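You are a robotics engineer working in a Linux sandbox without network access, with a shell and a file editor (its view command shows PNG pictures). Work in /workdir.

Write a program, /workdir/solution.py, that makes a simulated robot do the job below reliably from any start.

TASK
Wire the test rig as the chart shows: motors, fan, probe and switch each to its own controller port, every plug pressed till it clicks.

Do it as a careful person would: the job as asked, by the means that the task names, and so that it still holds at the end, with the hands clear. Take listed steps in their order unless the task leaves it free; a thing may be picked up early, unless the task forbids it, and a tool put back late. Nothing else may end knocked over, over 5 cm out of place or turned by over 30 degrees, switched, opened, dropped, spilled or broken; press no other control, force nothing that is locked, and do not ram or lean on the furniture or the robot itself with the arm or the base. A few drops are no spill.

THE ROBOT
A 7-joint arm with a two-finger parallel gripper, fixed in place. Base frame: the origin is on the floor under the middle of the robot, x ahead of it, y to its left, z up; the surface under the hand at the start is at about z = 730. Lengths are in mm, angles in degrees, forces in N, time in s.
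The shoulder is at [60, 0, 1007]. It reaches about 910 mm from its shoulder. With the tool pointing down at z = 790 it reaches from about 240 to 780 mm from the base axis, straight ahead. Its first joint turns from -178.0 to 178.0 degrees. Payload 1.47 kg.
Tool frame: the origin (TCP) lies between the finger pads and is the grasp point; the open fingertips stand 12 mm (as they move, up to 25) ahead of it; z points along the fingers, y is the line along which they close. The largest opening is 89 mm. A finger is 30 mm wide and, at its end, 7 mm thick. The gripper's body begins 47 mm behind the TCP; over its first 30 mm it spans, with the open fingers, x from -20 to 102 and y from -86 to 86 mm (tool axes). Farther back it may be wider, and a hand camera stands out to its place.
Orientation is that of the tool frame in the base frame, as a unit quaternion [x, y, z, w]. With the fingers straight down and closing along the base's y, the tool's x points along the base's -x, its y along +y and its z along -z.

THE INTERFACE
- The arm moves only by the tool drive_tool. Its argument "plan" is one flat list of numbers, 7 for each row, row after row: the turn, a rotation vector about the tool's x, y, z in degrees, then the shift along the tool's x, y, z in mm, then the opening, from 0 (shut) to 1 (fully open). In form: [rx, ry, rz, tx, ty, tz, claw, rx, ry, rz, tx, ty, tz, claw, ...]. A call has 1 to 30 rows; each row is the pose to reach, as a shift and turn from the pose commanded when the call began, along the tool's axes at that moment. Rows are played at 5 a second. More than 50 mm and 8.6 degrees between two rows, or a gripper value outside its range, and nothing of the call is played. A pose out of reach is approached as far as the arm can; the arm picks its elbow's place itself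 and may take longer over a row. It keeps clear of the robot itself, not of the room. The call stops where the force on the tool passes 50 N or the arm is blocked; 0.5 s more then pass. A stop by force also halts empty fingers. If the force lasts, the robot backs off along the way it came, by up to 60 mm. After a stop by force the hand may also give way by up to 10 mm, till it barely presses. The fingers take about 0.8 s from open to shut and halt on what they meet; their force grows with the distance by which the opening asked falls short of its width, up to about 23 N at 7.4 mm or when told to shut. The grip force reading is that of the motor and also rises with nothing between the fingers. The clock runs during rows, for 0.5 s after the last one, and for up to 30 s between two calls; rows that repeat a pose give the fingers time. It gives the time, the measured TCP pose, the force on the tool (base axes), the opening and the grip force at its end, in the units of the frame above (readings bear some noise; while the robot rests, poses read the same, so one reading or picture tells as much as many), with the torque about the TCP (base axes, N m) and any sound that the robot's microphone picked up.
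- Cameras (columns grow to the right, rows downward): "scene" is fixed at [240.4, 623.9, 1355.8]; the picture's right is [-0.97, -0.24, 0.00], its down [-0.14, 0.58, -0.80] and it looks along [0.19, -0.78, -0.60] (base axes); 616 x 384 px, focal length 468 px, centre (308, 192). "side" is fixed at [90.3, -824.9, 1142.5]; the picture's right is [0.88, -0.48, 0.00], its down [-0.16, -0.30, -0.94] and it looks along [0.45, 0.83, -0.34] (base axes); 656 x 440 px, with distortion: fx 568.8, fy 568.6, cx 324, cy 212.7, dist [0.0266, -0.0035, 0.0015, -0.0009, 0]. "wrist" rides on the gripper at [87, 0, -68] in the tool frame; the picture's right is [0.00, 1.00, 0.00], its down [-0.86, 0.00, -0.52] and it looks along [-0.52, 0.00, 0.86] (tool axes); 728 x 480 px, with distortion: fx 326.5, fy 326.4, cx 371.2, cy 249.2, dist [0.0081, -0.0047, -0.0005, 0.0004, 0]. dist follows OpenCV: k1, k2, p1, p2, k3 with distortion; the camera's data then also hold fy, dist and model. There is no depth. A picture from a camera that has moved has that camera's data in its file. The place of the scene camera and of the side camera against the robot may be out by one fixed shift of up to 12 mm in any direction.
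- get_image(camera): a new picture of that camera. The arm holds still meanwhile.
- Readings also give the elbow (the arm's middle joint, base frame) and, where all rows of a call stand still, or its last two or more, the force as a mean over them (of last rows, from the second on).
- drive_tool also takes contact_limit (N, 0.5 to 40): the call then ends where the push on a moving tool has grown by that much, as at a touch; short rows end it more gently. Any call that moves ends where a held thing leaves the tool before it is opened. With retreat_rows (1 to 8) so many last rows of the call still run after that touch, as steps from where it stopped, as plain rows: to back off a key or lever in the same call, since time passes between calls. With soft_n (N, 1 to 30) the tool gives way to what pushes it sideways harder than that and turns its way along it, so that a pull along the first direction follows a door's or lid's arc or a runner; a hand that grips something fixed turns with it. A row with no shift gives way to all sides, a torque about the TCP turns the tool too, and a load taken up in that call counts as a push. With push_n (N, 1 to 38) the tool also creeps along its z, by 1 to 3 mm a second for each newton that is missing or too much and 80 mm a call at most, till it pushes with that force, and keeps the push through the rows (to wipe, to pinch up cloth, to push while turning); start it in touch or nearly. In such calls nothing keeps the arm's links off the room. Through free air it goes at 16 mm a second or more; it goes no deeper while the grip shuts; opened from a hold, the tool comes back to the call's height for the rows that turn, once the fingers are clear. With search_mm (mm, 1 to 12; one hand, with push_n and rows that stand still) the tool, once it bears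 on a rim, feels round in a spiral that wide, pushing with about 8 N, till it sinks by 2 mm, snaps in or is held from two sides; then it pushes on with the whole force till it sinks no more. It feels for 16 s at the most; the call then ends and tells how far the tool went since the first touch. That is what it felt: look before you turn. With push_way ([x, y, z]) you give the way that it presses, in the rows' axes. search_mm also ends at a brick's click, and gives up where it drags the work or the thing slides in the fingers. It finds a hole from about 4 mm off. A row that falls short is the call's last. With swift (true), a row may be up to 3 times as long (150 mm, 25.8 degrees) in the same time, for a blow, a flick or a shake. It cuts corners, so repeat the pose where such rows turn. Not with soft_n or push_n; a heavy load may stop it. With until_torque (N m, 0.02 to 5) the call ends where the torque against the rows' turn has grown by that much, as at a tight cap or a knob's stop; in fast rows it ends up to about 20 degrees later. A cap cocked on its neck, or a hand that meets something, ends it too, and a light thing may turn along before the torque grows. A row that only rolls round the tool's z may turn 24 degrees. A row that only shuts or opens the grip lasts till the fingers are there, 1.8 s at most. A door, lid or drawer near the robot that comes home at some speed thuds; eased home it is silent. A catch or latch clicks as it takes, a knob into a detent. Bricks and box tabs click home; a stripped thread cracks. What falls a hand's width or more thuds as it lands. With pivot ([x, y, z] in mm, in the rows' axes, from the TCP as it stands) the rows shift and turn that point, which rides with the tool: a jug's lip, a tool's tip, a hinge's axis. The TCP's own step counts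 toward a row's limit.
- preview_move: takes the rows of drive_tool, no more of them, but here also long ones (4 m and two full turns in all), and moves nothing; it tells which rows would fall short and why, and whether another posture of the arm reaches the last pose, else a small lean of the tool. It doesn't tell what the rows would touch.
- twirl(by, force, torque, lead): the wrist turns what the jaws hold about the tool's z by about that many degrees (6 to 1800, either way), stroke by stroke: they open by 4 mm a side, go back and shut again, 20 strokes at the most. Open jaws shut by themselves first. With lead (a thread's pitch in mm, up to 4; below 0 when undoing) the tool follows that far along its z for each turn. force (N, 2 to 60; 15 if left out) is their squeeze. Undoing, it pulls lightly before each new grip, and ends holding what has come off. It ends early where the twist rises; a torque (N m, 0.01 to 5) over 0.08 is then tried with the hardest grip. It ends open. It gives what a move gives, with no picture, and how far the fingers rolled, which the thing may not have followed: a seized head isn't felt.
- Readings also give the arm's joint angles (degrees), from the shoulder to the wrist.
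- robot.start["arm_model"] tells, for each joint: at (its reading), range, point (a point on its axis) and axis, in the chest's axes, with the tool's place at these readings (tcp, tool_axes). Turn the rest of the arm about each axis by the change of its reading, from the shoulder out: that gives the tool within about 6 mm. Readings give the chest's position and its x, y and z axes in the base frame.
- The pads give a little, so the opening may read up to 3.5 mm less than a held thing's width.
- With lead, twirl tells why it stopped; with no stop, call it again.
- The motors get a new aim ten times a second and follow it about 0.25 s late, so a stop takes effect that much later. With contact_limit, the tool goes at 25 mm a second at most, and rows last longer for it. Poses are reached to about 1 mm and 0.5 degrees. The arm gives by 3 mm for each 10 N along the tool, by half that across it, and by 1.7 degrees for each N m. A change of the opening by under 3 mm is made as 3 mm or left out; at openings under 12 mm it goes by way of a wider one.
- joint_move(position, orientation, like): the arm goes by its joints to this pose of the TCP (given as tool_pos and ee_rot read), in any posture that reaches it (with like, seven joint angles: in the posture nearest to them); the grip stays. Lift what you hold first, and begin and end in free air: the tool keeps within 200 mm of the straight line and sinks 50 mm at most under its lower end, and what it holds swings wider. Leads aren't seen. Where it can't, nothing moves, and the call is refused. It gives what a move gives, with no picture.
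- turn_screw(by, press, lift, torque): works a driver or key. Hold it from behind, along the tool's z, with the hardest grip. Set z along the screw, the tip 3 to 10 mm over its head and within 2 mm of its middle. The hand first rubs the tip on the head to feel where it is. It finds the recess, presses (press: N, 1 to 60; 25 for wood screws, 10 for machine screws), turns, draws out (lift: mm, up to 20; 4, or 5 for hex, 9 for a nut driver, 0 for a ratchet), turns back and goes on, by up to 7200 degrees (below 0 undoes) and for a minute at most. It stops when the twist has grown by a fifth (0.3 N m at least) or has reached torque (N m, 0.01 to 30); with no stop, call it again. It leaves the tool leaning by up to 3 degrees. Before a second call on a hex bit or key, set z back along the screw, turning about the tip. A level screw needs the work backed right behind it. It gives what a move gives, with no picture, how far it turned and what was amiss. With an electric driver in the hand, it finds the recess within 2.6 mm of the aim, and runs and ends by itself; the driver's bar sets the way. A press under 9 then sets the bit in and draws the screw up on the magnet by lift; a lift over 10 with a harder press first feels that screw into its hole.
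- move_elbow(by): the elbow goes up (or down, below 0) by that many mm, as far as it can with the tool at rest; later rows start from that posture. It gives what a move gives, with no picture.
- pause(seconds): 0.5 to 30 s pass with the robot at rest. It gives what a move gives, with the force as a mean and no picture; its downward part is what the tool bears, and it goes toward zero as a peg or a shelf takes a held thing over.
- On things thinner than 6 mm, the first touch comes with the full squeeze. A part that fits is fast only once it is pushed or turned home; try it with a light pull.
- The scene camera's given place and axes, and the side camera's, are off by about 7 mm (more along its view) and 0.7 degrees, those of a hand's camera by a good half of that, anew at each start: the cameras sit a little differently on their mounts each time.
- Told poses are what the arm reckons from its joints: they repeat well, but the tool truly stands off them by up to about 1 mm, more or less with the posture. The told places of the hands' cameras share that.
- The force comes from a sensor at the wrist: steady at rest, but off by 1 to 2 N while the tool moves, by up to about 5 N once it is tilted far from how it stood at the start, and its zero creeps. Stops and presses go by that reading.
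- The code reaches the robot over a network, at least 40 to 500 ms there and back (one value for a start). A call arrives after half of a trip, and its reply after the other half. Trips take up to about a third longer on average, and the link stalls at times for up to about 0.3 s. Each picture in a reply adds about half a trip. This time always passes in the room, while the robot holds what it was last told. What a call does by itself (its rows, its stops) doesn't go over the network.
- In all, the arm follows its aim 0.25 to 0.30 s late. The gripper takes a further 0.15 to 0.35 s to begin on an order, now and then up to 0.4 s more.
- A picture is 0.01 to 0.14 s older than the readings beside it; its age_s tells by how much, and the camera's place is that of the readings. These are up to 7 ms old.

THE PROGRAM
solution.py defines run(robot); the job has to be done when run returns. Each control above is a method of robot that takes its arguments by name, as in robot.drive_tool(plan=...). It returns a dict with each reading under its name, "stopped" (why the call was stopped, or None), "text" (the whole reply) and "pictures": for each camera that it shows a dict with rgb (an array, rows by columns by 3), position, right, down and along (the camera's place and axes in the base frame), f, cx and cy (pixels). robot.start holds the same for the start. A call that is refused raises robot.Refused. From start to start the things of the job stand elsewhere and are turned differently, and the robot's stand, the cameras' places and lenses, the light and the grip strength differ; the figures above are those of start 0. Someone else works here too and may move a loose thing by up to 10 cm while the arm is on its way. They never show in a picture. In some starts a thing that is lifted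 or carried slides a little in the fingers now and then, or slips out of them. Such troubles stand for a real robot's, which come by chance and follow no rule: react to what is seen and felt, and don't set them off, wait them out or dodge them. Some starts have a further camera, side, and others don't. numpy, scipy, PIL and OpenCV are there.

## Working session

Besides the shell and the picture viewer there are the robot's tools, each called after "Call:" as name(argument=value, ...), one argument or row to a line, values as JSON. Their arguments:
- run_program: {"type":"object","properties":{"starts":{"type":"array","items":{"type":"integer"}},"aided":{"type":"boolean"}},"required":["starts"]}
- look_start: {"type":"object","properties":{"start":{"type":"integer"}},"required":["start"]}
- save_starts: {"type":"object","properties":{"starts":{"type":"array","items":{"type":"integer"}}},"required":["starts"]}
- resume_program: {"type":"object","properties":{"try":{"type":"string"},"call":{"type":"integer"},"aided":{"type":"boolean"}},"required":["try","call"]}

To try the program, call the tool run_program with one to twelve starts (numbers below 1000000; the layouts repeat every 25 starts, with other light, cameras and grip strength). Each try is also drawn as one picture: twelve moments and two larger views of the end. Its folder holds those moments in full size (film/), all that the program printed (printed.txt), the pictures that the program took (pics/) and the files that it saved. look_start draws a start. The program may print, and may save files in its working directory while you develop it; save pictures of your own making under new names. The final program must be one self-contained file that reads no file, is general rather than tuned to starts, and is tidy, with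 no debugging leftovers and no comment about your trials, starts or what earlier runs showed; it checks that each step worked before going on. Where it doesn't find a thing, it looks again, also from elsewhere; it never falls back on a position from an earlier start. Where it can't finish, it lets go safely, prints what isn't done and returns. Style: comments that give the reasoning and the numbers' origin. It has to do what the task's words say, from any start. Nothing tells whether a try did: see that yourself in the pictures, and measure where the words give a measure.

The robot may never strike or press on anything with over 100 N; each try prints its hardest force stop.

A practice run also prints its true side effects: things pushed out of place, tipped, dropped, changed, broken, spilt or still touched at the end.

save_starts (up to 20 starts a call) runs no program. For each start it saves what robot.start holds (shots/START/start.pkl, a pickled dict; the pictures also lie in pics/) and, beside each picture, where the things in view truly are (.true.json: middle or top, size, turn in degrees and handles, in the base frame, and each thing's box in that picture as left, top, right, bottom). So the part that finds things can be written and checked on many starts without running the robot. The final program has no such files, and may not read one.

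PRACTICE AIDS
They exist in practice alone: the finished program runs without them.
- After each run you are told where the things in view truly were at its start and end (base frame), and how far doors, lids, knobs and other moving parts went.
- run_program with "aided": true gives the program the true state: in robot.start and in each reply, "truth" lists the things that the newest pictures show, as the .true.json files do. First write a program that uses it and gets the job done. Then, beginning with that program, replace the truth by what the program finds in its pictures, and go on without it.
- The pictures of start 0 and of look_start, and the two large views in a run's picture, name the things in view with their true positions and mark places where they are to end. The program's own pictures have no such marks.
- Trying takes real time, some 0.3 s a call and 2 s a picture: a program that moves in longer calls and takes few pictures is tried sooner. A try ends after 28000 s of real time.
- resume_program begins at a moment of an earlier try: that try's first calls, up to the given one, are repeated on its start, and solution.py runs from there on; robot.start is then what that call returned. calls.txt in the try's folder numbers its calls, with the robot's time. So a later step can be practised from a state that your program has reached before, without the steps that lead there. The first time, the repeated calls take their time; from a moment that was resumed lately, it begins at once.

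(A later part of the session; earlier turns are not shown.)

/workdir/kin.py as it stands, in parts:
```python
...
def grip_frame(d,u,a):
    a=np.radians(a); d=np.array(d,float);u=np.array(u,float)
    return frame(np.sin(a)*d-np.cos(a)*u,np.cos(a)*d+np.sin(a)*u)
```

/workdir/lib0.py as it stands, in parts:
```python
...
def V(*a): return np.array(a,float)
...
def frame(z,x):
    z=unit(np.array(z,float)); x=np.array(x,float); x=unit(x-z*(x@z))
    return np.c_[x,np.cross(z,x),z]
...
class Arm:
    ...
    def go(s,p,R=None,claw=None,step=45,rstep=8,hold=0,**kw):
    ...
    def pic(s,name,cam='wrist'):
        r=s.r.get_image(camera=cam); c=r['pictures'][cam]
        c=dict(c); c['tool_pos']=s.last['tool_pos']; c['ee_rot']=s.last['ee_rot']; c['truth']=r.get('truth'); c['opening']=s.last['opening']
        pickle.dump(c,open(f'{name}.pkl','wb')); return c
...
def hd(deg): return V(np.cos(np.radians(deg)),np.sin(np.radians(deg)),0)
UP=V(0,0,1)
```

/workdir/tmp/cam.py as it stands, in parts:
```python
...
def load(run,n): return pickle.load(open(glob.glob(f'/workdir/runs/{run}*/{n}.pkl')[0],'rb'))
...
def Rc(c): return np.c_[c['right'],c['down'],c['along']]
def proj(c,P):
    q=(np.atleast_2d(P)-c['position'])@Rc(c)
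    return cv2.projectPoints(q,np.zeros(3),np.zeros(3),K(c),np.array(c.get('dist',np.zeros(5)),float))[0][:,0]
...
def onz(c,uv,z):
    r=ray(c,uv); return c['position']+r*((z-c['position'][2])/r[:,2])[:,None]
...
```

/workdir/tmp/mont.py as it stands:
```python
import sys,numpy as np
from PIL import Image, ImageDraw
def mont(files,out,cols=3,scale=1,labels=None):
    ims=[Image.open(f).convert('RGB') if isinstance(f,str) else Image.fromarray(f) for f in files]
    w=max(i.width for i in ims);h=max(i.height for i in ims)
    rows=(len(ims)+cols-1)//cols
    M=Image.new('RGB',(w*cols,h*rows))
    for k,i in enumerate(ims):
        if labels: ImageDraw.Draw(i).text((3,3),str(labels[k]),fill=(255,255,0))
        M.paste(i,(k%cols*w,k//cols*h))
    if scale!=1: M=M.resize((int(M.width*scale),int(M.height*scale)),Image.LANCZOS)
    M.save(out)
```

View /workdir/runs/006_start0/film.png

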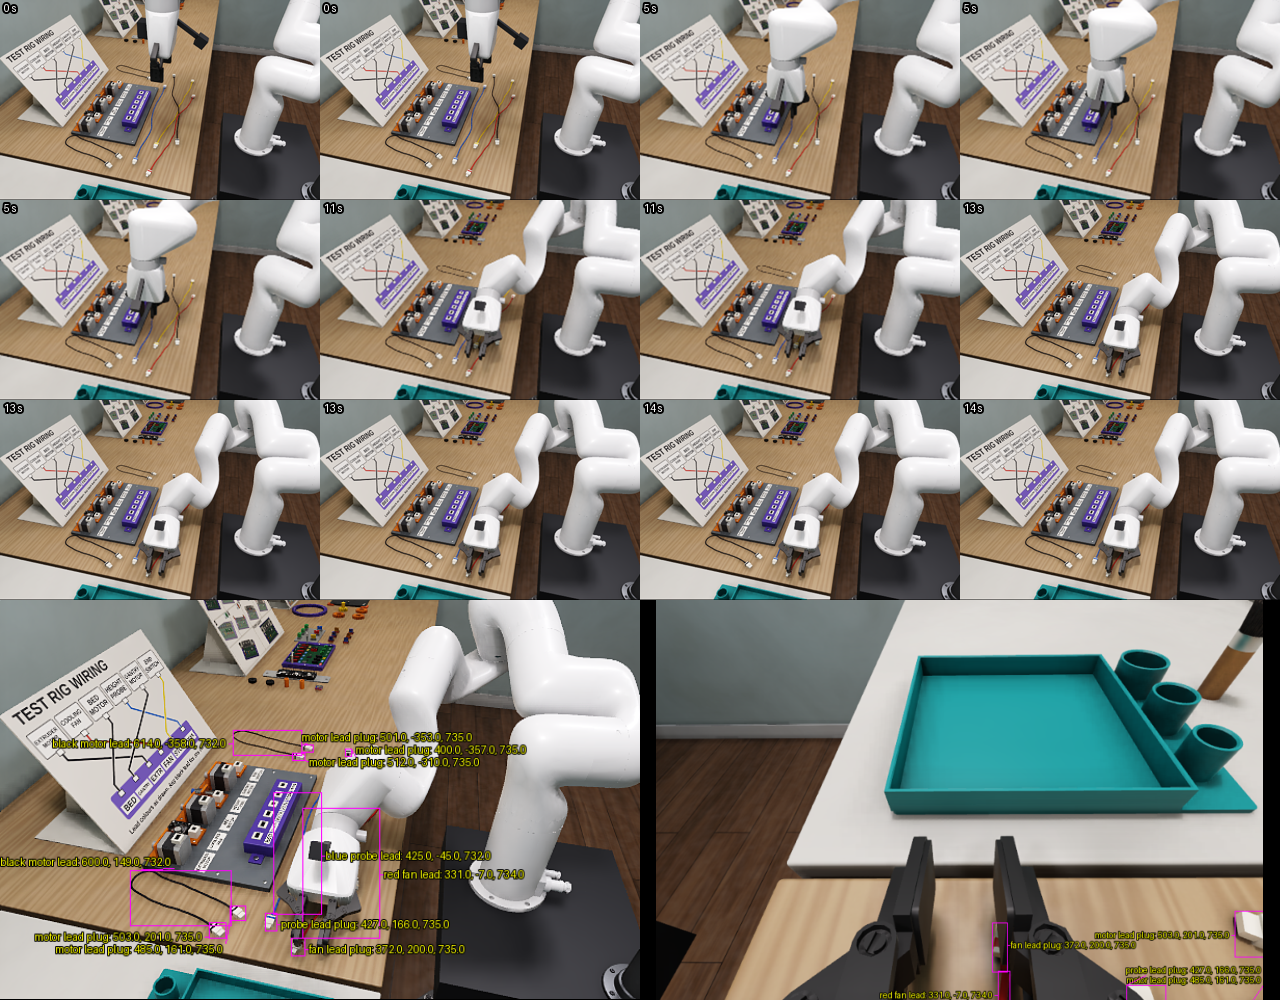

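```bash
cd /workdir/tmp; python3 -c "
from cam import *
mont([load('005',f'a{i}')['rgb'] for i in (0,1,2,3,6,7,8,9,4)],'a.png',3,scale=0.8)
c=load('005','a0')
g=cv2.cvtColor(c['rgb'],cv2.COLOR_RGB2GRAY)
for thr,inv in ((150,0),(70,1)):
  m=((g>thr) if not inv else (g<thr)).astype(np.uint8)
  cs,_=cv2.findContours(m,cv2.RETR_CCOMP,cv2.CHAIN_APPROX_NONE)
  for k in cs:
    x,y,w,h=cv2.boundingRect(k)
    if 6<w<90 and 6<h<40 and cv2.contourArea(k)>.7*(w-1)*(h-1):
        z=768 if y<200 else 742 if y<290 else 765
        P=onz(c,[[x-.5,y-.5],[x+w-.5,y+h-.5]],z); print(inv,(x,y),z,P.mean(0).round(1),(P[1]-P[0]).round(1)[:2])
"
```

```text
0 (406, 466) 765 [726.9 -14.3 765. ] [9.6 9. ]
0 (396, 466) 765 [726.5 -22.1 765. ] [8.9 8.2]
0 (379, 466) 765 [726.6 -34.8 765. ] [8.9 8.2]
0 (356, 465) 765 [726.3 -48.6 765. ] [ 9.6 15. ]
0 (324, 465) 765 [726.3 -75.9 765. ] [9.6 8.2]
0 (448, 361) 765 [649.3  18.1 765. ] [11.2 11.2]
0 (199, 322) 765 [ 625.1 -162.7  765. ] [20.1 22.5]
0 (201, 330) 765 [ 626.3 -163.8  765. ] [10.4 17.2]
0 (543, 330) 765 [625.   91.6 765. ] [ 9.6 16.4]
0 (444, 313) 765 [616.7  18.8 765. ] [17.9 18.7]
0 (450, 321) 765 [617.9  19.2 765. ] [ 8.2 10.5]
0 (143, 313) 765 [ 617.8 -206.3  765. ] [18.6 18.7]
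0 (147, 321) 765 [ 618.9 -206.3  765. ] [ 8.9 12.7]
0 (212, 255) 742 [ 575.4 -150.7  742. ] [20.3 50. ]
0 (226, 269) 742 [ 580.3 -154.8  742. ] [ 7.3 18.8]
0 (144, 255) 742 [ 576. -207.  742.] [21.1 48.2]
0 (177, 269) 742 [ 580.9 -200.9  742. ] [8.2 6.6]
0 (169, 269) 742 [ 580.5 -207.   742. ] [7.3 7.4]
0 (161, 269) 742 [ 581.  -213.5  742. ] [8.2 7.4]
0 (187, 257) 742 [ 571.1 -192.8  742. ] [8.2 6.6]
0 (489, 254) 742 [573.8  76.2 742. ] [20.3 49.9]
0 (493, 268) 742 [578.4  57.9 742. ] [6.5 6.6]
0 (539, 267) 742 [577.9  95.  742. ] [7.4 5.7]
0 (500, 267) 742 [578.   63.2 742. ] [7.4 5.7]
0 (529, 258) 742 [570.1  87.3 742. ] [6.5 6.5]
0 (501, 258) 742 [570.2  64.4 742. ] [6.5 6.6]
0 (419, 254) 742 [574.4  19.  742. ] [21.2 50. ]
0 (458, 268) 742 [579.3  30.  742. ] [8.2 8.2]
0 (450, 268) 742 [579.3  23.1 742. ] [8.2 7.4]
0 (454, 257) 742 [569.9  25.5 742. ] [7.4 5.8]
0 (350, 254) 742 [574.6 -37.6 742. ] [21.2 50.1]
0 (376, 268) 742 [579.5 -34.7 742. ] [ 8.2 13.2]
0 (369, 268) 742 [579.6 -43.7 742. ] [8.2 6.6]
0 (391, 257) 742 [570.1 -24.9 742. ] [7.4 8.2]
0 (383, 257) 742 [570.1 -31.9 742. ] [7.4 7.4]
0 (368, 257) 742 [570.1 -44.2 742. ] [7.4 7.4]
0 (360, 257) 742 [570.1 -50.8 742. ] [7.4 7.4]
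0 (281, 254) 742 [574.8 -94.2 742. ] [21.2 50.1]
0 (298, 269) 742 [ 580.2 -102.   742. ] [7.4 6.6]
0 (317, 268) 742 [579.7 -86.8 742. ] [8.2 5.8]
0 (323, 257) 742 [570.2 -81.5 742. ] [7.4 6.6]
0 (307, 257) 742 [570.3 -94.2 742. ] [7.4 7.4]
0 (299, 257) 742 [ 570.3 -100.8  742. ] [7.4 7.4]
0 (292, 257) 742 [ 570.3 -106.9  742. ] [7.4 6.6]
0 (196, 152) 768 [ 492.8 -171.8  768. ] [8.1 6.7]
0 (220, 150) 768 [ 495.3 -148.2  768. ] [16.2 18.5]
0 (223, 155) 768 [ 495.3 -148.5  768. ] [ 8.8 13.3]
0 (396, 149) 768 [494.  -17.5 768. ] [16.2 19.3]
0 (398, 154) 768 [494.  -17.9 768. ] [ 8.8 15.6]
0 (352, 149) 768 [494.4 -50.5 768. ] [17.  18.6]
0 (354, 154) 768 [494.1 -50.5 768. ] [ 8.8 15.6]
0 (308, 149) 768 [494.6 -83.1 768. ] [17.  18.6]
0 (314, 154) 768 [494.2 -83.1 768. ] [8.8 9.7]
0 (264, 149) 768 [ 494.7 -115.6  768. ] [16.9 18.5]
0 (268, 155) 768 [ 494.7 -115.6  768. ] [ 8.1 12.6]
0 (440, 148) 768 [498.7  19.9 768. ] [27.3 29. ]
0 (443, 154) 768 [493.5  15.1 768. ] [ 8.1 14.8]
0 (345, 124) 768 [472.6 -50.2 768. ] [10.3 29.7]
0 (347, 126) 768 [472.6 -59.8 768. ] [7.4 7.4]
0 (373, 125) 768 [472.2 -40.9 768. ] [8.1 6.7]
0 (300, 124) 768 [473.1 -83.1 768. ] [11.  30.4]
0 (257, 124) 768 [ 473.3 -115.3  768. ] [10.9 29.6]
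0 (268, 126) 768 [ 473.3 -117.9  768. ] [8.1 8.2]
0 (213, 124) 768 [ 473.4 -147.9  768. ] [10.9 29.6]
0 (244, 127) 768 [ 473.4 -137.2  768. ] [6.6 5.2]
0 (237, 127) 768 [ 473.4 -142.   768. ] [6.6 5.9]
0 (222, 127) 768 [ 473.5 -153.   768. ] [6.6 5.9]
0 (216, 127) 768 [ 473.5 -157.8  768. ] [6.6 5.2]
0 (432, 123) 768 [472.   14.6 768. ] [11.  30.4]
0 (457, 124) 768 [472.   22.4 768. ] [9.6 8.9]
0 (447, 124) 768 [472.   14.2 768. ] [9.6 7.4]
0 (436, 124) 768 [472.1   6.5 768. ] [9.6 8.2]
0 (388, 123) 768 [472.1 -18.  768. ] [11.  30.4]
0 (407, 127) 768 [472.1 -16.5 768. ] [5.2 5.2]
0 (396, 127) 768 [472.5 -24.6 768. ] [5.9 5.2]
0 (96, 71) 768 [ 435.8 -242.5  768. ] [13.3 13.4]
0 (523, 12) 768 [391.3  76.7 768. ] [14.  20.7]
1 (365, 386) 765 [666.7 -46.6 765. ] [8.2 6. ]
1 (545, 332) 765 [625.   91.6 765. ] [ 6.7 13.4]
1 (203, 332) 765 [ 626.3 -163.8  765. ] [ 7.4 14.2]
1 (149, 323) 765 [ 618.9 -206.3  765. ] [5.9 9.7]
1 (452, 322) 765 [617.9  19.2 765. ] [6.7 7.5]
1 (472, 386) 765 [665.6  33.4 765. ] [6.7 6. ]
1 (351, 363) 765 [651.7 -43.6 765. ] [12.6 33. ]
1 (446, 359) 765 [649.3  18.1 765. ] [14.1 14.2]
1 (522, 352) 765 [639.3  71.5 765. ] [5.2 7.5]
1 (270, 157) 768 [ 495.1 -115.6  768. ] [5.9 9.6]
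1 (225, 157) 768 [ 495.3 -148.5  768. ] [ 5.9 10.4]
1 (401, 156) 768 [494.  -17.5 768. ] [ 5.9 11.9]
1 (356, 156) 768 [494.1 -50.5 768. ] [ 5.9 12.6]
1 (316, 156) 768 [494.6 -83.1 768. ] [6.6 6.7]
```

View /workdir/tmp/a.png

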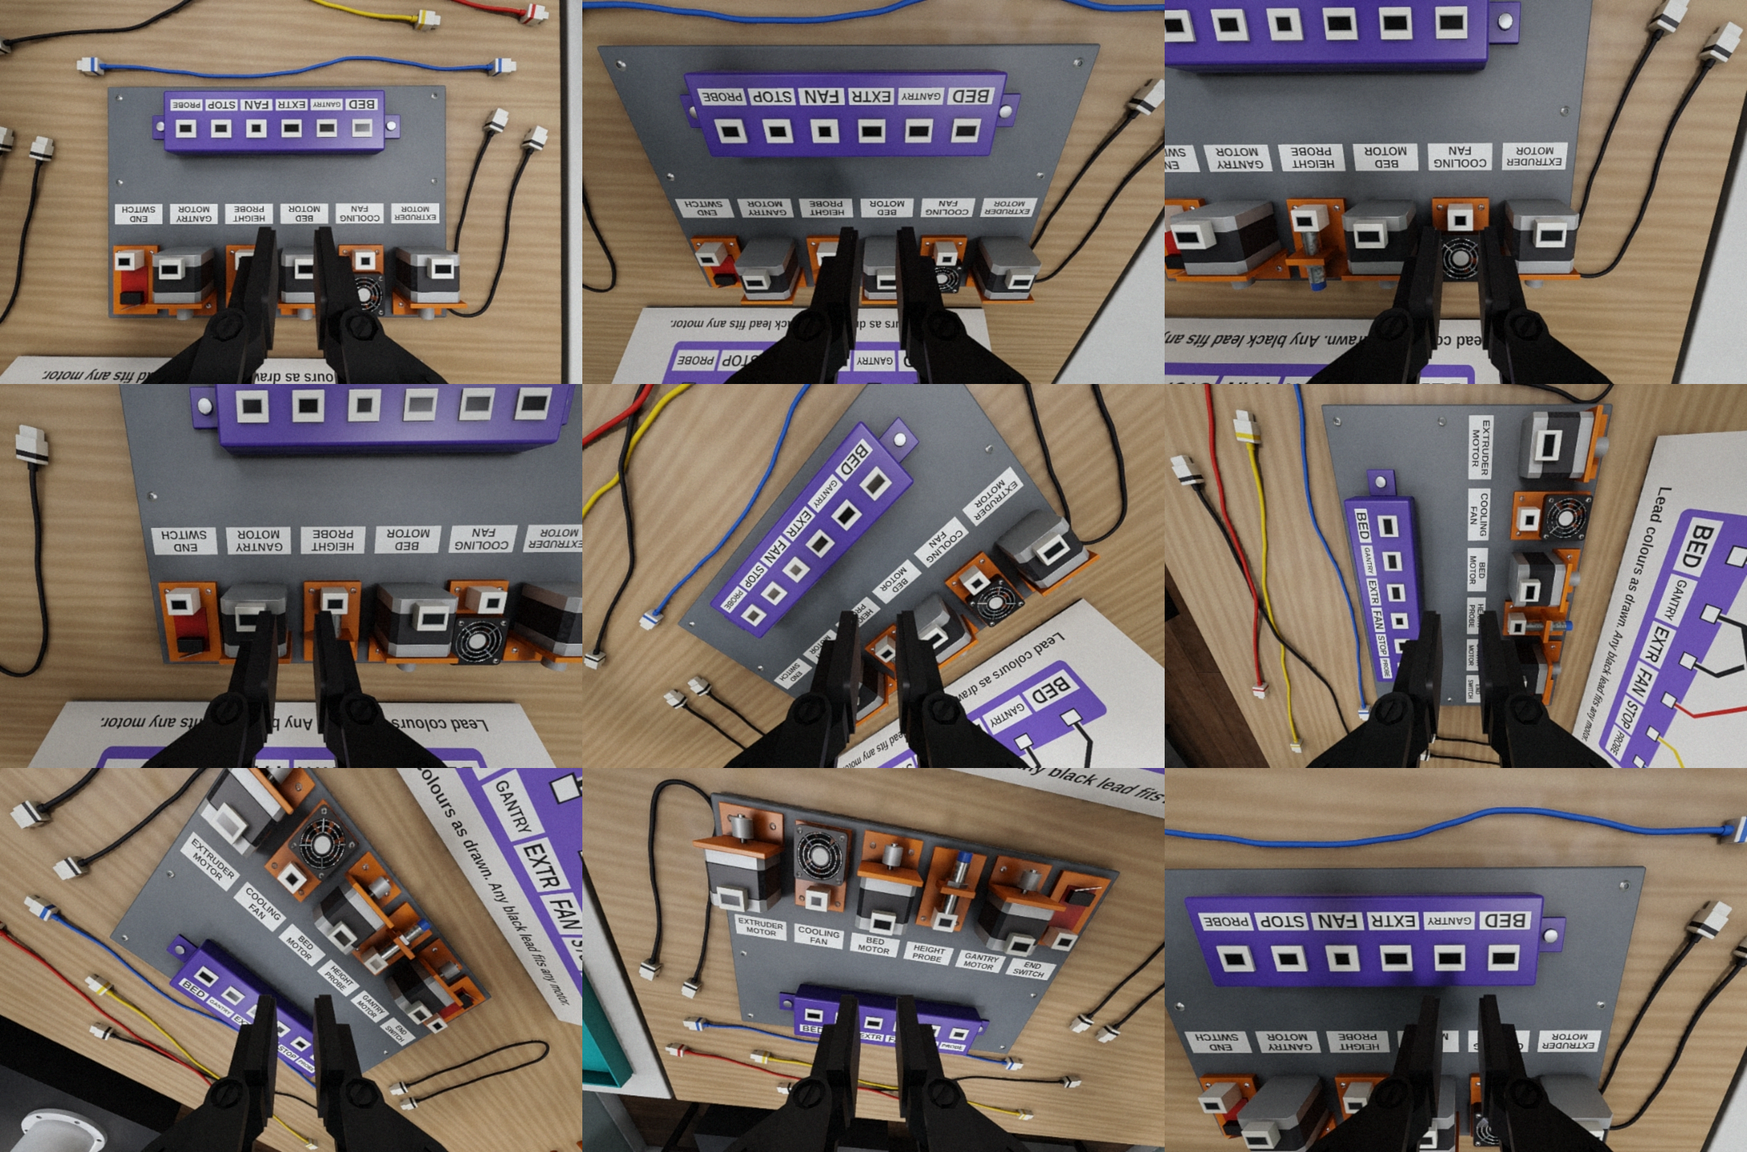

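```bash
cd /workdir/tmp; cat > ba.py <<'E'
from cam import *
from scipy.spatial.transform import Rotation as Rot
from scipy.ndimage import map_coordinates, gaussian_filter
from scipy.optimize import least_squares
np.set_printoptions(suppress=True,linewidth=200,precision=2)
def corr(c,h):
    d=dict(c);R=Rc(c);R=Rot.from_matrix(R).as_matrix()
    d['position']=c['position']+R@h[:3];R=R@Rot.from_rotvec(h[3:6],degrees=True).as_matrix()
    d['right'],d['down'],d['along']=R.T
    if len(h)>6: d['f']=c['f']*(1+h[6]/100);d['fy']=c['fy']*(1+h[6]/100)
    return d
NW=[12,12,12,7,9.5,9.5];DW=[12,7,12,9.5,12,9.5];DZ=[792,765,792,765,792,756]
rects=[]
for k in range(6): rects.append([495,15-32.5*k,770,6.3,NW[k],-1])
for k in range(6): rects.append([617.5,75.5-56.5*k,DZ[k],6.3,DW[k],-1])
for k in range(6): rects.append([473,15-32.5*k,768,10.5,29.5,1])
for k in range(6): rects.append([574.5,75.5-56.5*k,742,21,49.5,1])
for k in range(6): rects.append([495,15-32.5*k,770,16,18,1])
rects=np.array(rects)
S=[]
for i,r in enumerate(rects):
    for ax in (0,1):
        n=max(3,int(r[4-ax]/3))
        for sg in (-1,1):
            for t in np.linspace(-.35,.35,n): S.append([i,*((sg*.5,t) if ax==0 else (t,sg*.5)),*((sg,0) if ax==0 else (0,sg))])
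S=np.array(S);I=S[:,0].astype(int)
def pts(rects,yaw):
    Rz=Rot.from_euler('z',yaw,degrees=True).as_matrix()
    return rects[I,:3]+np.c_[S[:,1:3]*rects[I,3:5],np.zeros(len(S))]@Rz.T,np.c_[-S[:,4],S[:,3],np.zeros(len(S))]@Rz.T,np.c_[S[:,3:5],np.zeros(len(S))]@Rz.T
def measure(c,rects,yaw,big):
    P,T,N=pts(rects,yaw);uv=proj(c,P);t=proj(c,P+T*.1)-uv;n=np.c_[t[:,1],-t[:,0]];n/=np.linalg.norm(n,axis=1)[:,None]
    n*=np.sign(((proj(c,P+N*.1)-uv)*n).sum(1))[:,None]*-rects[I,5:6]
    g=c['rgb'].astype(float).min(2);gx=gaussian_filter(g,.8,order=(0,1));gy=gaussian_filter(g,.8,order=(1,0))
    ok=(uv[:,0]>12)&(uv[:,0]<716)&(uv[:,1]>12)&(uv[:,1]<468)&~((uv[:,1]>275)&(abs(uv[:,0]-371)<70+np.maximum(0,uv[:,1]-390)*1.4))
    G=lambda q,n:map_coordinates(gx,[q[...,1],q[...,0]],order=1)*n[...,0]+map_coordinates(gy,[q[...,1],q[...,0]],order=1)*n[...,1]
    sh=np.zeros(2)
    if big:
        D=np.array([(a,b) for a in range(-12,13) for b in range(-12,13)])
        sh=D[G(uv[ok][None]+D[:,None],n[ok][None]).sum(1).argmax()]
    o=np.arange(-2.5,2.51,.25)
    pr=G((uv+sh)[:,None]+o[None,:,None]*n[:,None],n[:,None]);k=pr.argmax(1);pk=pr.max(1)
    w=np.maximum(pr-.6*pk[:,None],0);off=(w*o).sum(1)/np.maximum(w.sum(1),1e-9)
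    ok&=(k>1)&(k<len(o)-2)&(pk>12)
    return np.where(ok)[0],(uv+sh+off[:,None]*n)[ok],n[ok]
if __name__=='__main__':
  C=[load('005',f'a{i}') for i in range(10)]
  h=np.zeros(7);yaw=0.
  for it in range(5):
    M=[measure(corr(c,h),rects,yaw,it<2) for c in C]
    def un(x):
        r=rects.copy()
        if it<1: r[:,:3]+=x[8:11]
        else: r[:,:5]+=x[8:].reshape(-1,5)
        return x[:7],x[7],r
    def res(x,sep=False):
        h,yaw,r=un(x);P=pts(r,yaw)[0]
        e=[((proj(corr(c,h),P[i])-q)*n).sum(1) for c,(i,q,n) in zip(C,M)]
        return e if sep else np.concatenate(e+[x[8:]*.01,x[6:7]*100])
    s=least_squares(res,np.r_[h,yaw,np.zeros(3 if it<1 else 150)],loss='soft_l1',f_scale=.3,max_nfev=12)
    e=res(s.x,True);h,yaw,rects=un(s.x);print(h,yaw,[(len(a),round(np.median(abs(a)),2)) for a in e] if it==4 else '')
  print(rects[:,:5].reshape(5,6,5).transpose(0,2,1))
  pickle.dump((h,yaw,rects),open('ba0.pkl','wb'))
E
python3 ba.py
```

```text
[ 1.23  1.56  1.59 -0.26 -0.17  0.31 -0.02] 0.05332556599609184 
[ 1.54  2.25  2.84 -0.13 -0.22  0.29  0.  ] 0.08248825694079547 
[ 1.54  2.28  2.8  -0.12 -0.22  0.29  0.  ] 0.07866033260539704 
[ 1.53  2.28  2.8  -0.12 -0.22  0.29  0.  ] 0.07869421596492918 
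[ 1.53  2.28  2.8  -0.12 -0.21  0.29  0.  ] 0.07985718541654302 [(649, np.float64(0.19)), (686, np.float64(0.08)), (465, np.float64(0.21)), (477, np.float64(0.14)), (583, np.float64(0.1)), (582, np.float64(0.3)), (600, np.float64(0.13)), (495, np.float64(0.11)), (466, np.float64(0.12)), (478, np.float64(0.09))]
[[[ 498.46  498.5   498.56  498.63  498.67  498.67]
  [  15.1   -16.88  -48.88  -80.9  -112.92 -144.97]
  [ 770.79  770.76  770.69  770.58  770.5   770.6 ]
  [   6.94    6.95    6.95    6.97    6.83    6.83]
  [  13.01   12.99   13.02    8.08   10.53   10.6 ]]

 [[ 620.32  620.36  620.48  620.54  620.69  620.75]
  [  75.11   19.14  -36.8   -92.82 -148.87 -204.75]
  [ 792.85  764.89  792.74  764.71  792.56  764.7 ]
  [   6.96    6.91    7.      6.89    6.98    6.8 ]
  [  13.07    8.     13.04   10.67   13.11   10.48]]

 [[ 476.47  476.51  476.54  476.59  476.65  476.69]
  [  15.07  -16.87  -48.85  -80.83 -112.82 -144.81]
  [ 768.75  768.72  768.71  768.6   768.61  768.62]
  [  10.51   10.3    10.36   10.4    10.33   10.33]
  [  29.22   29.22   29.21   29.24   29.28   29.32]]

 [[ 577.32  577.41  577.51  577.6   577.66  577.73]
  [  75.11   19.14  -36.83  -92.89 -148.88 -204.82]
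  [ 742.64  742.63  742.64  742.42  742.42  742.5 ]
  [  20.28   20.31   20.33   20.37   20.4    20.4 ]
  [  48.28   48.23   48.3    48.36   48.27   48.36]]

 [[ 498.41  498.44  498.51  498.55  498.58  498.59]
  [  15.12  -16.82  -48.76  -80.78 -112.83 -144.82]
  [ 770.28  770.25  770.15  770.02  769.91  769.97]
  [  16.1    16.11   16.14   16.21   16.19   16.25]
  [  18.12   18.16   18.26   18.32   18.38   18.51]]]
```

```bash
cd /workdir; cat > e4.py <<'E'
AA=72;SS=9
def tcp_for(sh,d,u,a=AA,s=SS):
    R=grip_frame(d,u,a); return sh-s*d-4.3*u-R@V(-15,0,25),R
def run(robot):
    A=Arm(robot)
    A.go([400,100,900],frame([0,0,-1],[0,1,0]),claw=0.33)
    d=hd(79); sh=V(372,200,735)+d*7.5
    p,R=tcp_for(sh,d,UP)
    A.go(p+UP*80,R); A.go(p+UP*8,R,hold=1); A.pic('b0')
    A.go(p-UP*4,R,contact_limit=3,step=1.5); print(A.last['tool_pos'],p)
    A.go(A.p+UP*0.7,R); A.pic('b1')
    A.go(A.p,claw=0,hold=5); A.pic('b2')
    A.go(A.p+UP*100);A.pic('b3'); A.pic('s0','side')
    A.go([400,60,900],grip_frame(-UP,d,AA)); A.pic('s1','side')
    so=V(498.6,-80.9,770)
    p,R=tcp_for(so,-UP,V(-1,0,0))
    A.go(p+UP*90,R); A.pic('s2','side')
    A.go(p+UP*12,R); A.pic('b4');A.pic('s3','side')
    A.go(p-UP*6,R,contact_limit=25,step=1); print(A.last['text'],p)
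    A.pic('b5');A.pic('s4','side')
E
cat lib0.py kin.py e4.py > solution.py
```

```text
(no output)
```

Call:
run_program(
  starts=[0],
  aided=true,
)

```text
start 0: the program ran to its end; ended at 33 s after 22 calls; force stops 0; side effects: lead fan a is still touched; picture: runs/007_start0/film.png
truly, at the start (base frame, mm): black motor lead middle [600.0, 149.0, 732.0]; motor lead plug middle [503.0, 201.0, 735.0], turned -115.0 degrees; motor lead plug middle [485.0, 161.0, 735.0], turned -115.0 degrees; red fan lead middle [331.0, -7.0, 734.0]; fan lead plug middle [372.0, 200.0, 735.0], turned 169.0 degrees; fan lead plug middle [290.0, -214.0, 735.0], turned -10.0 degrees; black motor lead middle [354.0, -152.0, 733.0]; motor lead plug middle [312.0, 55.0, 735.0], turned -169.0 degrees; motor lead plug middle [400.0, -357.0, 735.0], turned 12.0 degrees; blue probe lead middle [425.0, -45.0, 732.0]; probe lead plug middle [427.0, 166.0, 735.0], turned 180.0 degrees; probe lead plug middle [424.0, -257.0, 735.0], turned 0.0 degrees; black motor lead middle [614.0, -358.0, 732.0]; motor lead plug middle [512.0, -310.0, 735.0], turned -104.0 degrees; motor lead plug middle [501.0, -353.0, 735.0], turned -104.0 degrees; yellow switch lead middle [339.0, -120.0, 732.0]
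truly, at the end (base frame, mm): black motor lead middle [600.0, 149.0, 732.0]; motor lead plug middle [503.0, 201.0, 735.0], turned -115.0 degrees; motor lead plug middle [485.0, 161.0, 735.0], turned -115.0 degrees; red fan lead middle [456.0, -185.0, 769.0]; fan lead plug middle [509.0, -82.0, 782.0], turned -90.0 degrees; fan lead plug middle [281.0, -226.0, 735.0], turned -84.0 degrees; black motor lead middle [354.0, -152.0, 733.0]; motor lead plug middle [312.0, 55.0, 735.0], turned -169.0 degrees; motor lead plug middle [400.0, -357.0, 735.0], turned 12.0 degrees; blue probe lead middle [425.0, -45.0, 732.0]; probe lead plug middle [427.0, 166.0, 735.0], turned 180.0 degrees; probe lead plug middle [424.0, -257.0, 735.0], turned 0.0 degrees; black motor lead middle [614.0, -358.0, 732.0]; motor lead plug middle [512.0, -310.0, 735.0], turned -104.0 degrees; motor lead plug middle [501.0, -353.0, 735.0], turned -104.0 degrees; yellow switch lead middle [339.0, -120.0, 732.0]
go [400. 100. 900.] err [ 0.1 -0.1 -0.5] 0.32 F [0.2, -0.3, -0.6] op 29.5 0.1 q [51.4, -20.2, -34.2, 145.6, -14.1, 52.6, -62.3]
go [368.1 179.7 832.7] err [-0.2  0.5  0.3] 0.23 F [1.0, 2.1, -3.7] op 29.5 0.1 q [82.7, -70.0, -106.2, 166.0, 15.6, 11.6, -120.1]
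go [368.1 179.7 760.7] err [ 0.1  0.2 -0.1] 0.13 F [1.0, 2.3, -3.2] op 29.5 0.1 q [90.9, -76.7, -121.5, 159.8, 11.5, 8.0, -129.3]
STOP stopped in row 3: the force on the tool changed by as much as was asked; the commanded pose now lies on the row's line, as far along as the tool got
go [368.1 179.7 748.7] err [ 0.   0.3 11.4] 0.22 F [1.1, 2.5, -2.1] op 29.5 0.1 q [91.0, -76.7, -121.5, 159.8, 11.4, 7.9, -129.2]
[368.1, 180.0, 760.1] [368.06148138 179.73807822 752.6912726 ]
go [368.1 180.  760.8] err [0.  0.  0.1] 0.1 F [1.0, 2.6, -3.7] op 29.5 0.0 q [90.9, -76.7, -121.4, 159.8, 11.4, 8.0, -129.2]
go [368.1 180.  760.8] err [ 0.  -0.1 -0.2] 0.24 F [0.9, 2.5, -3.4] op 14.0 23.0 q [90.9, -76.7, -121.5, 159.8, 11.4, 7.9, -129.2]
go [368.1 180.  860.8] err [ 0.4 -0.7  0.2] 0.32 F [1.0, 2.8, -3.2] op 14.0 22.8 q [78.6, -68.6, -99.7, 167.6, 14.9, 13.6, -114.5]
go [400.  60. 900.] err [ 0.2 -0.8 -0.5] 0.48 F [0.1, -0.4, 0.4] op 14.0 22.9 q [42.0, -13.1, -22.4, 140.7, -22.5, 62.9, -45.8]
go [480.9 -80.9 888.1] err [-0.3 -1.2 -1.2] 0.26 F [0.2, 0.4, -0.4] op 14.0 23.2 q [54.2, -26.6, -69.0, 146.9, -40.2, 31.0, -163.5]
go [480.9 -80.9 810.1] err [ 0.1 -0.3 -0.8] 0.26 F [0.9, 1.0, -0.2] op 14.0 23.1 q [83.8, -19.5, -104.0, 148.3, -50.1, 15.1, -156.2]
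go [480.9 -80.9 792.1] err [ 5.9 -0.5  8.6] 1.6 F [3.0, 0.5, 19.0] op 14.0 22.8 q [92.4, -18.9, -113.7, 147.6, -55.6, 10.9, -151.8]
time: 31.9
tool_pos: [486.8, -81.4, 800.7]
ee_rot: [-0.002, 0.985, -0.001, 0.17]
contact_force: [3.0, 0.5, 19.0]
moment: [-0.05, -0.38, -0.02]
opening: 14.0
grasp_force: 22.8
joint angles: [92.4, -18.9, -113.7, 147.6, -55.6, 10.9, -151.8]
elbow: [112.9, -113.1, 1277.0]
joints allow a turn about the tool's z of: [360.0, -30.0]
chest position: [-0.2, 0.2, 1007.0]
chest axes: [[1.0, 0.0, 0.0003], [0.0, 1.0, -0.0001], [-0.0003, 0.0001, 1.0]] [480.9087274  -80.9        798.14115799]
```

```bash
cd /workdir/tmp; python3 -c "
from cam import *
ims=[cv2.resize(load('007',f'b{i}')['rgb'][260:480,220:520],None,fx=2,fy=2,interpolation=cv2.INTER_CUBIC) for i in (1,2,3,4,5)]
ims+=[load('007',f's{i}')['rgb'][:,30:630] for i in (0,1,2,4)]
mont(ims,'a.png',3)
"
```

```text
(no output)
```

View /workdir/tmp/a.png

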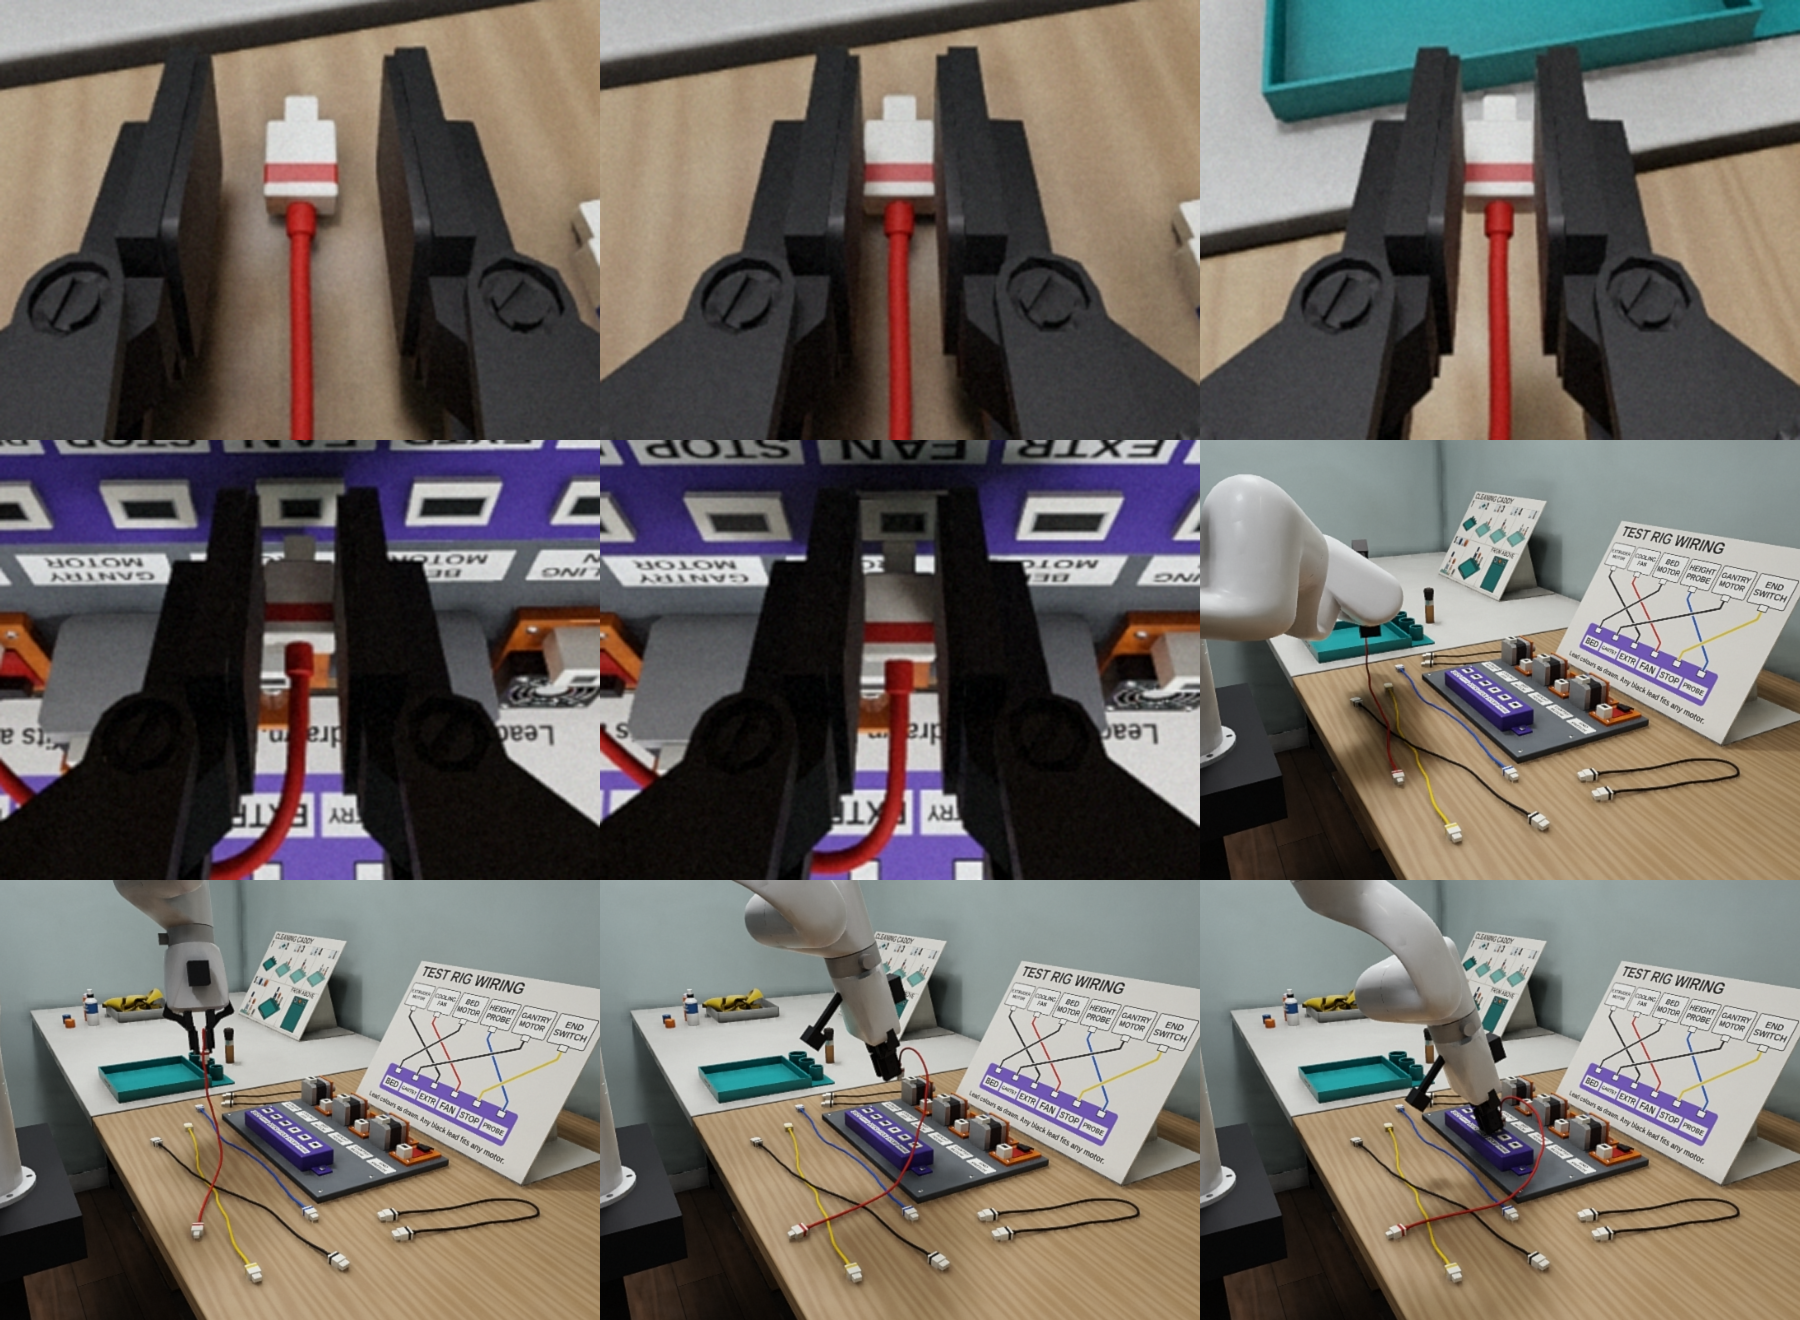

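```bash
cd /workdir; cat > e5.py <<'E'
def run(robot):
    A=Arm(robot)
    A.go([400,0,950],frame([0,0,-1],[0,1,0]),claw=0.33)
    A.go([300,-450,950],frame([0,0,-1],[1,-0.5,0])); A.pic('s0','side')
    A.go([300,-450,950],frame([0,0,-1],[0.5,1,0])); A.pic('s1','side')
    A.go([300,-450,950],frame([0,0,-1],[1,-0.5,0]))
    A.go([300,-600,850],frame([0,0,-1],[0,-1,0]))
    for a in (55,60,65,70,75):
        R=grip_frame(hd(-90),UP,a); z=730-(R@V(-15,0,24.5))[2]
        A.go([300,-600,z+25],R,hold=2); f0=V(*A.last['contact_force']);m0=V(*A.last['moment'])
        A.go([300,-600,z-4],R,contact_limit=5,step=1.5)
        A.go(A.p-UP*1.5,hold=3)
        f=V(*A.last['contact_force'])-f0;m=V(*A.last['moment'])-m0
        print('##',a,round(z,1),A.last['tool_pos'],f,m,A.last['opening'])
        A.go([300,-600,z+30])
E
cat lib0.py kin.py e5.py > solution.py
```

```text
(no output)
```

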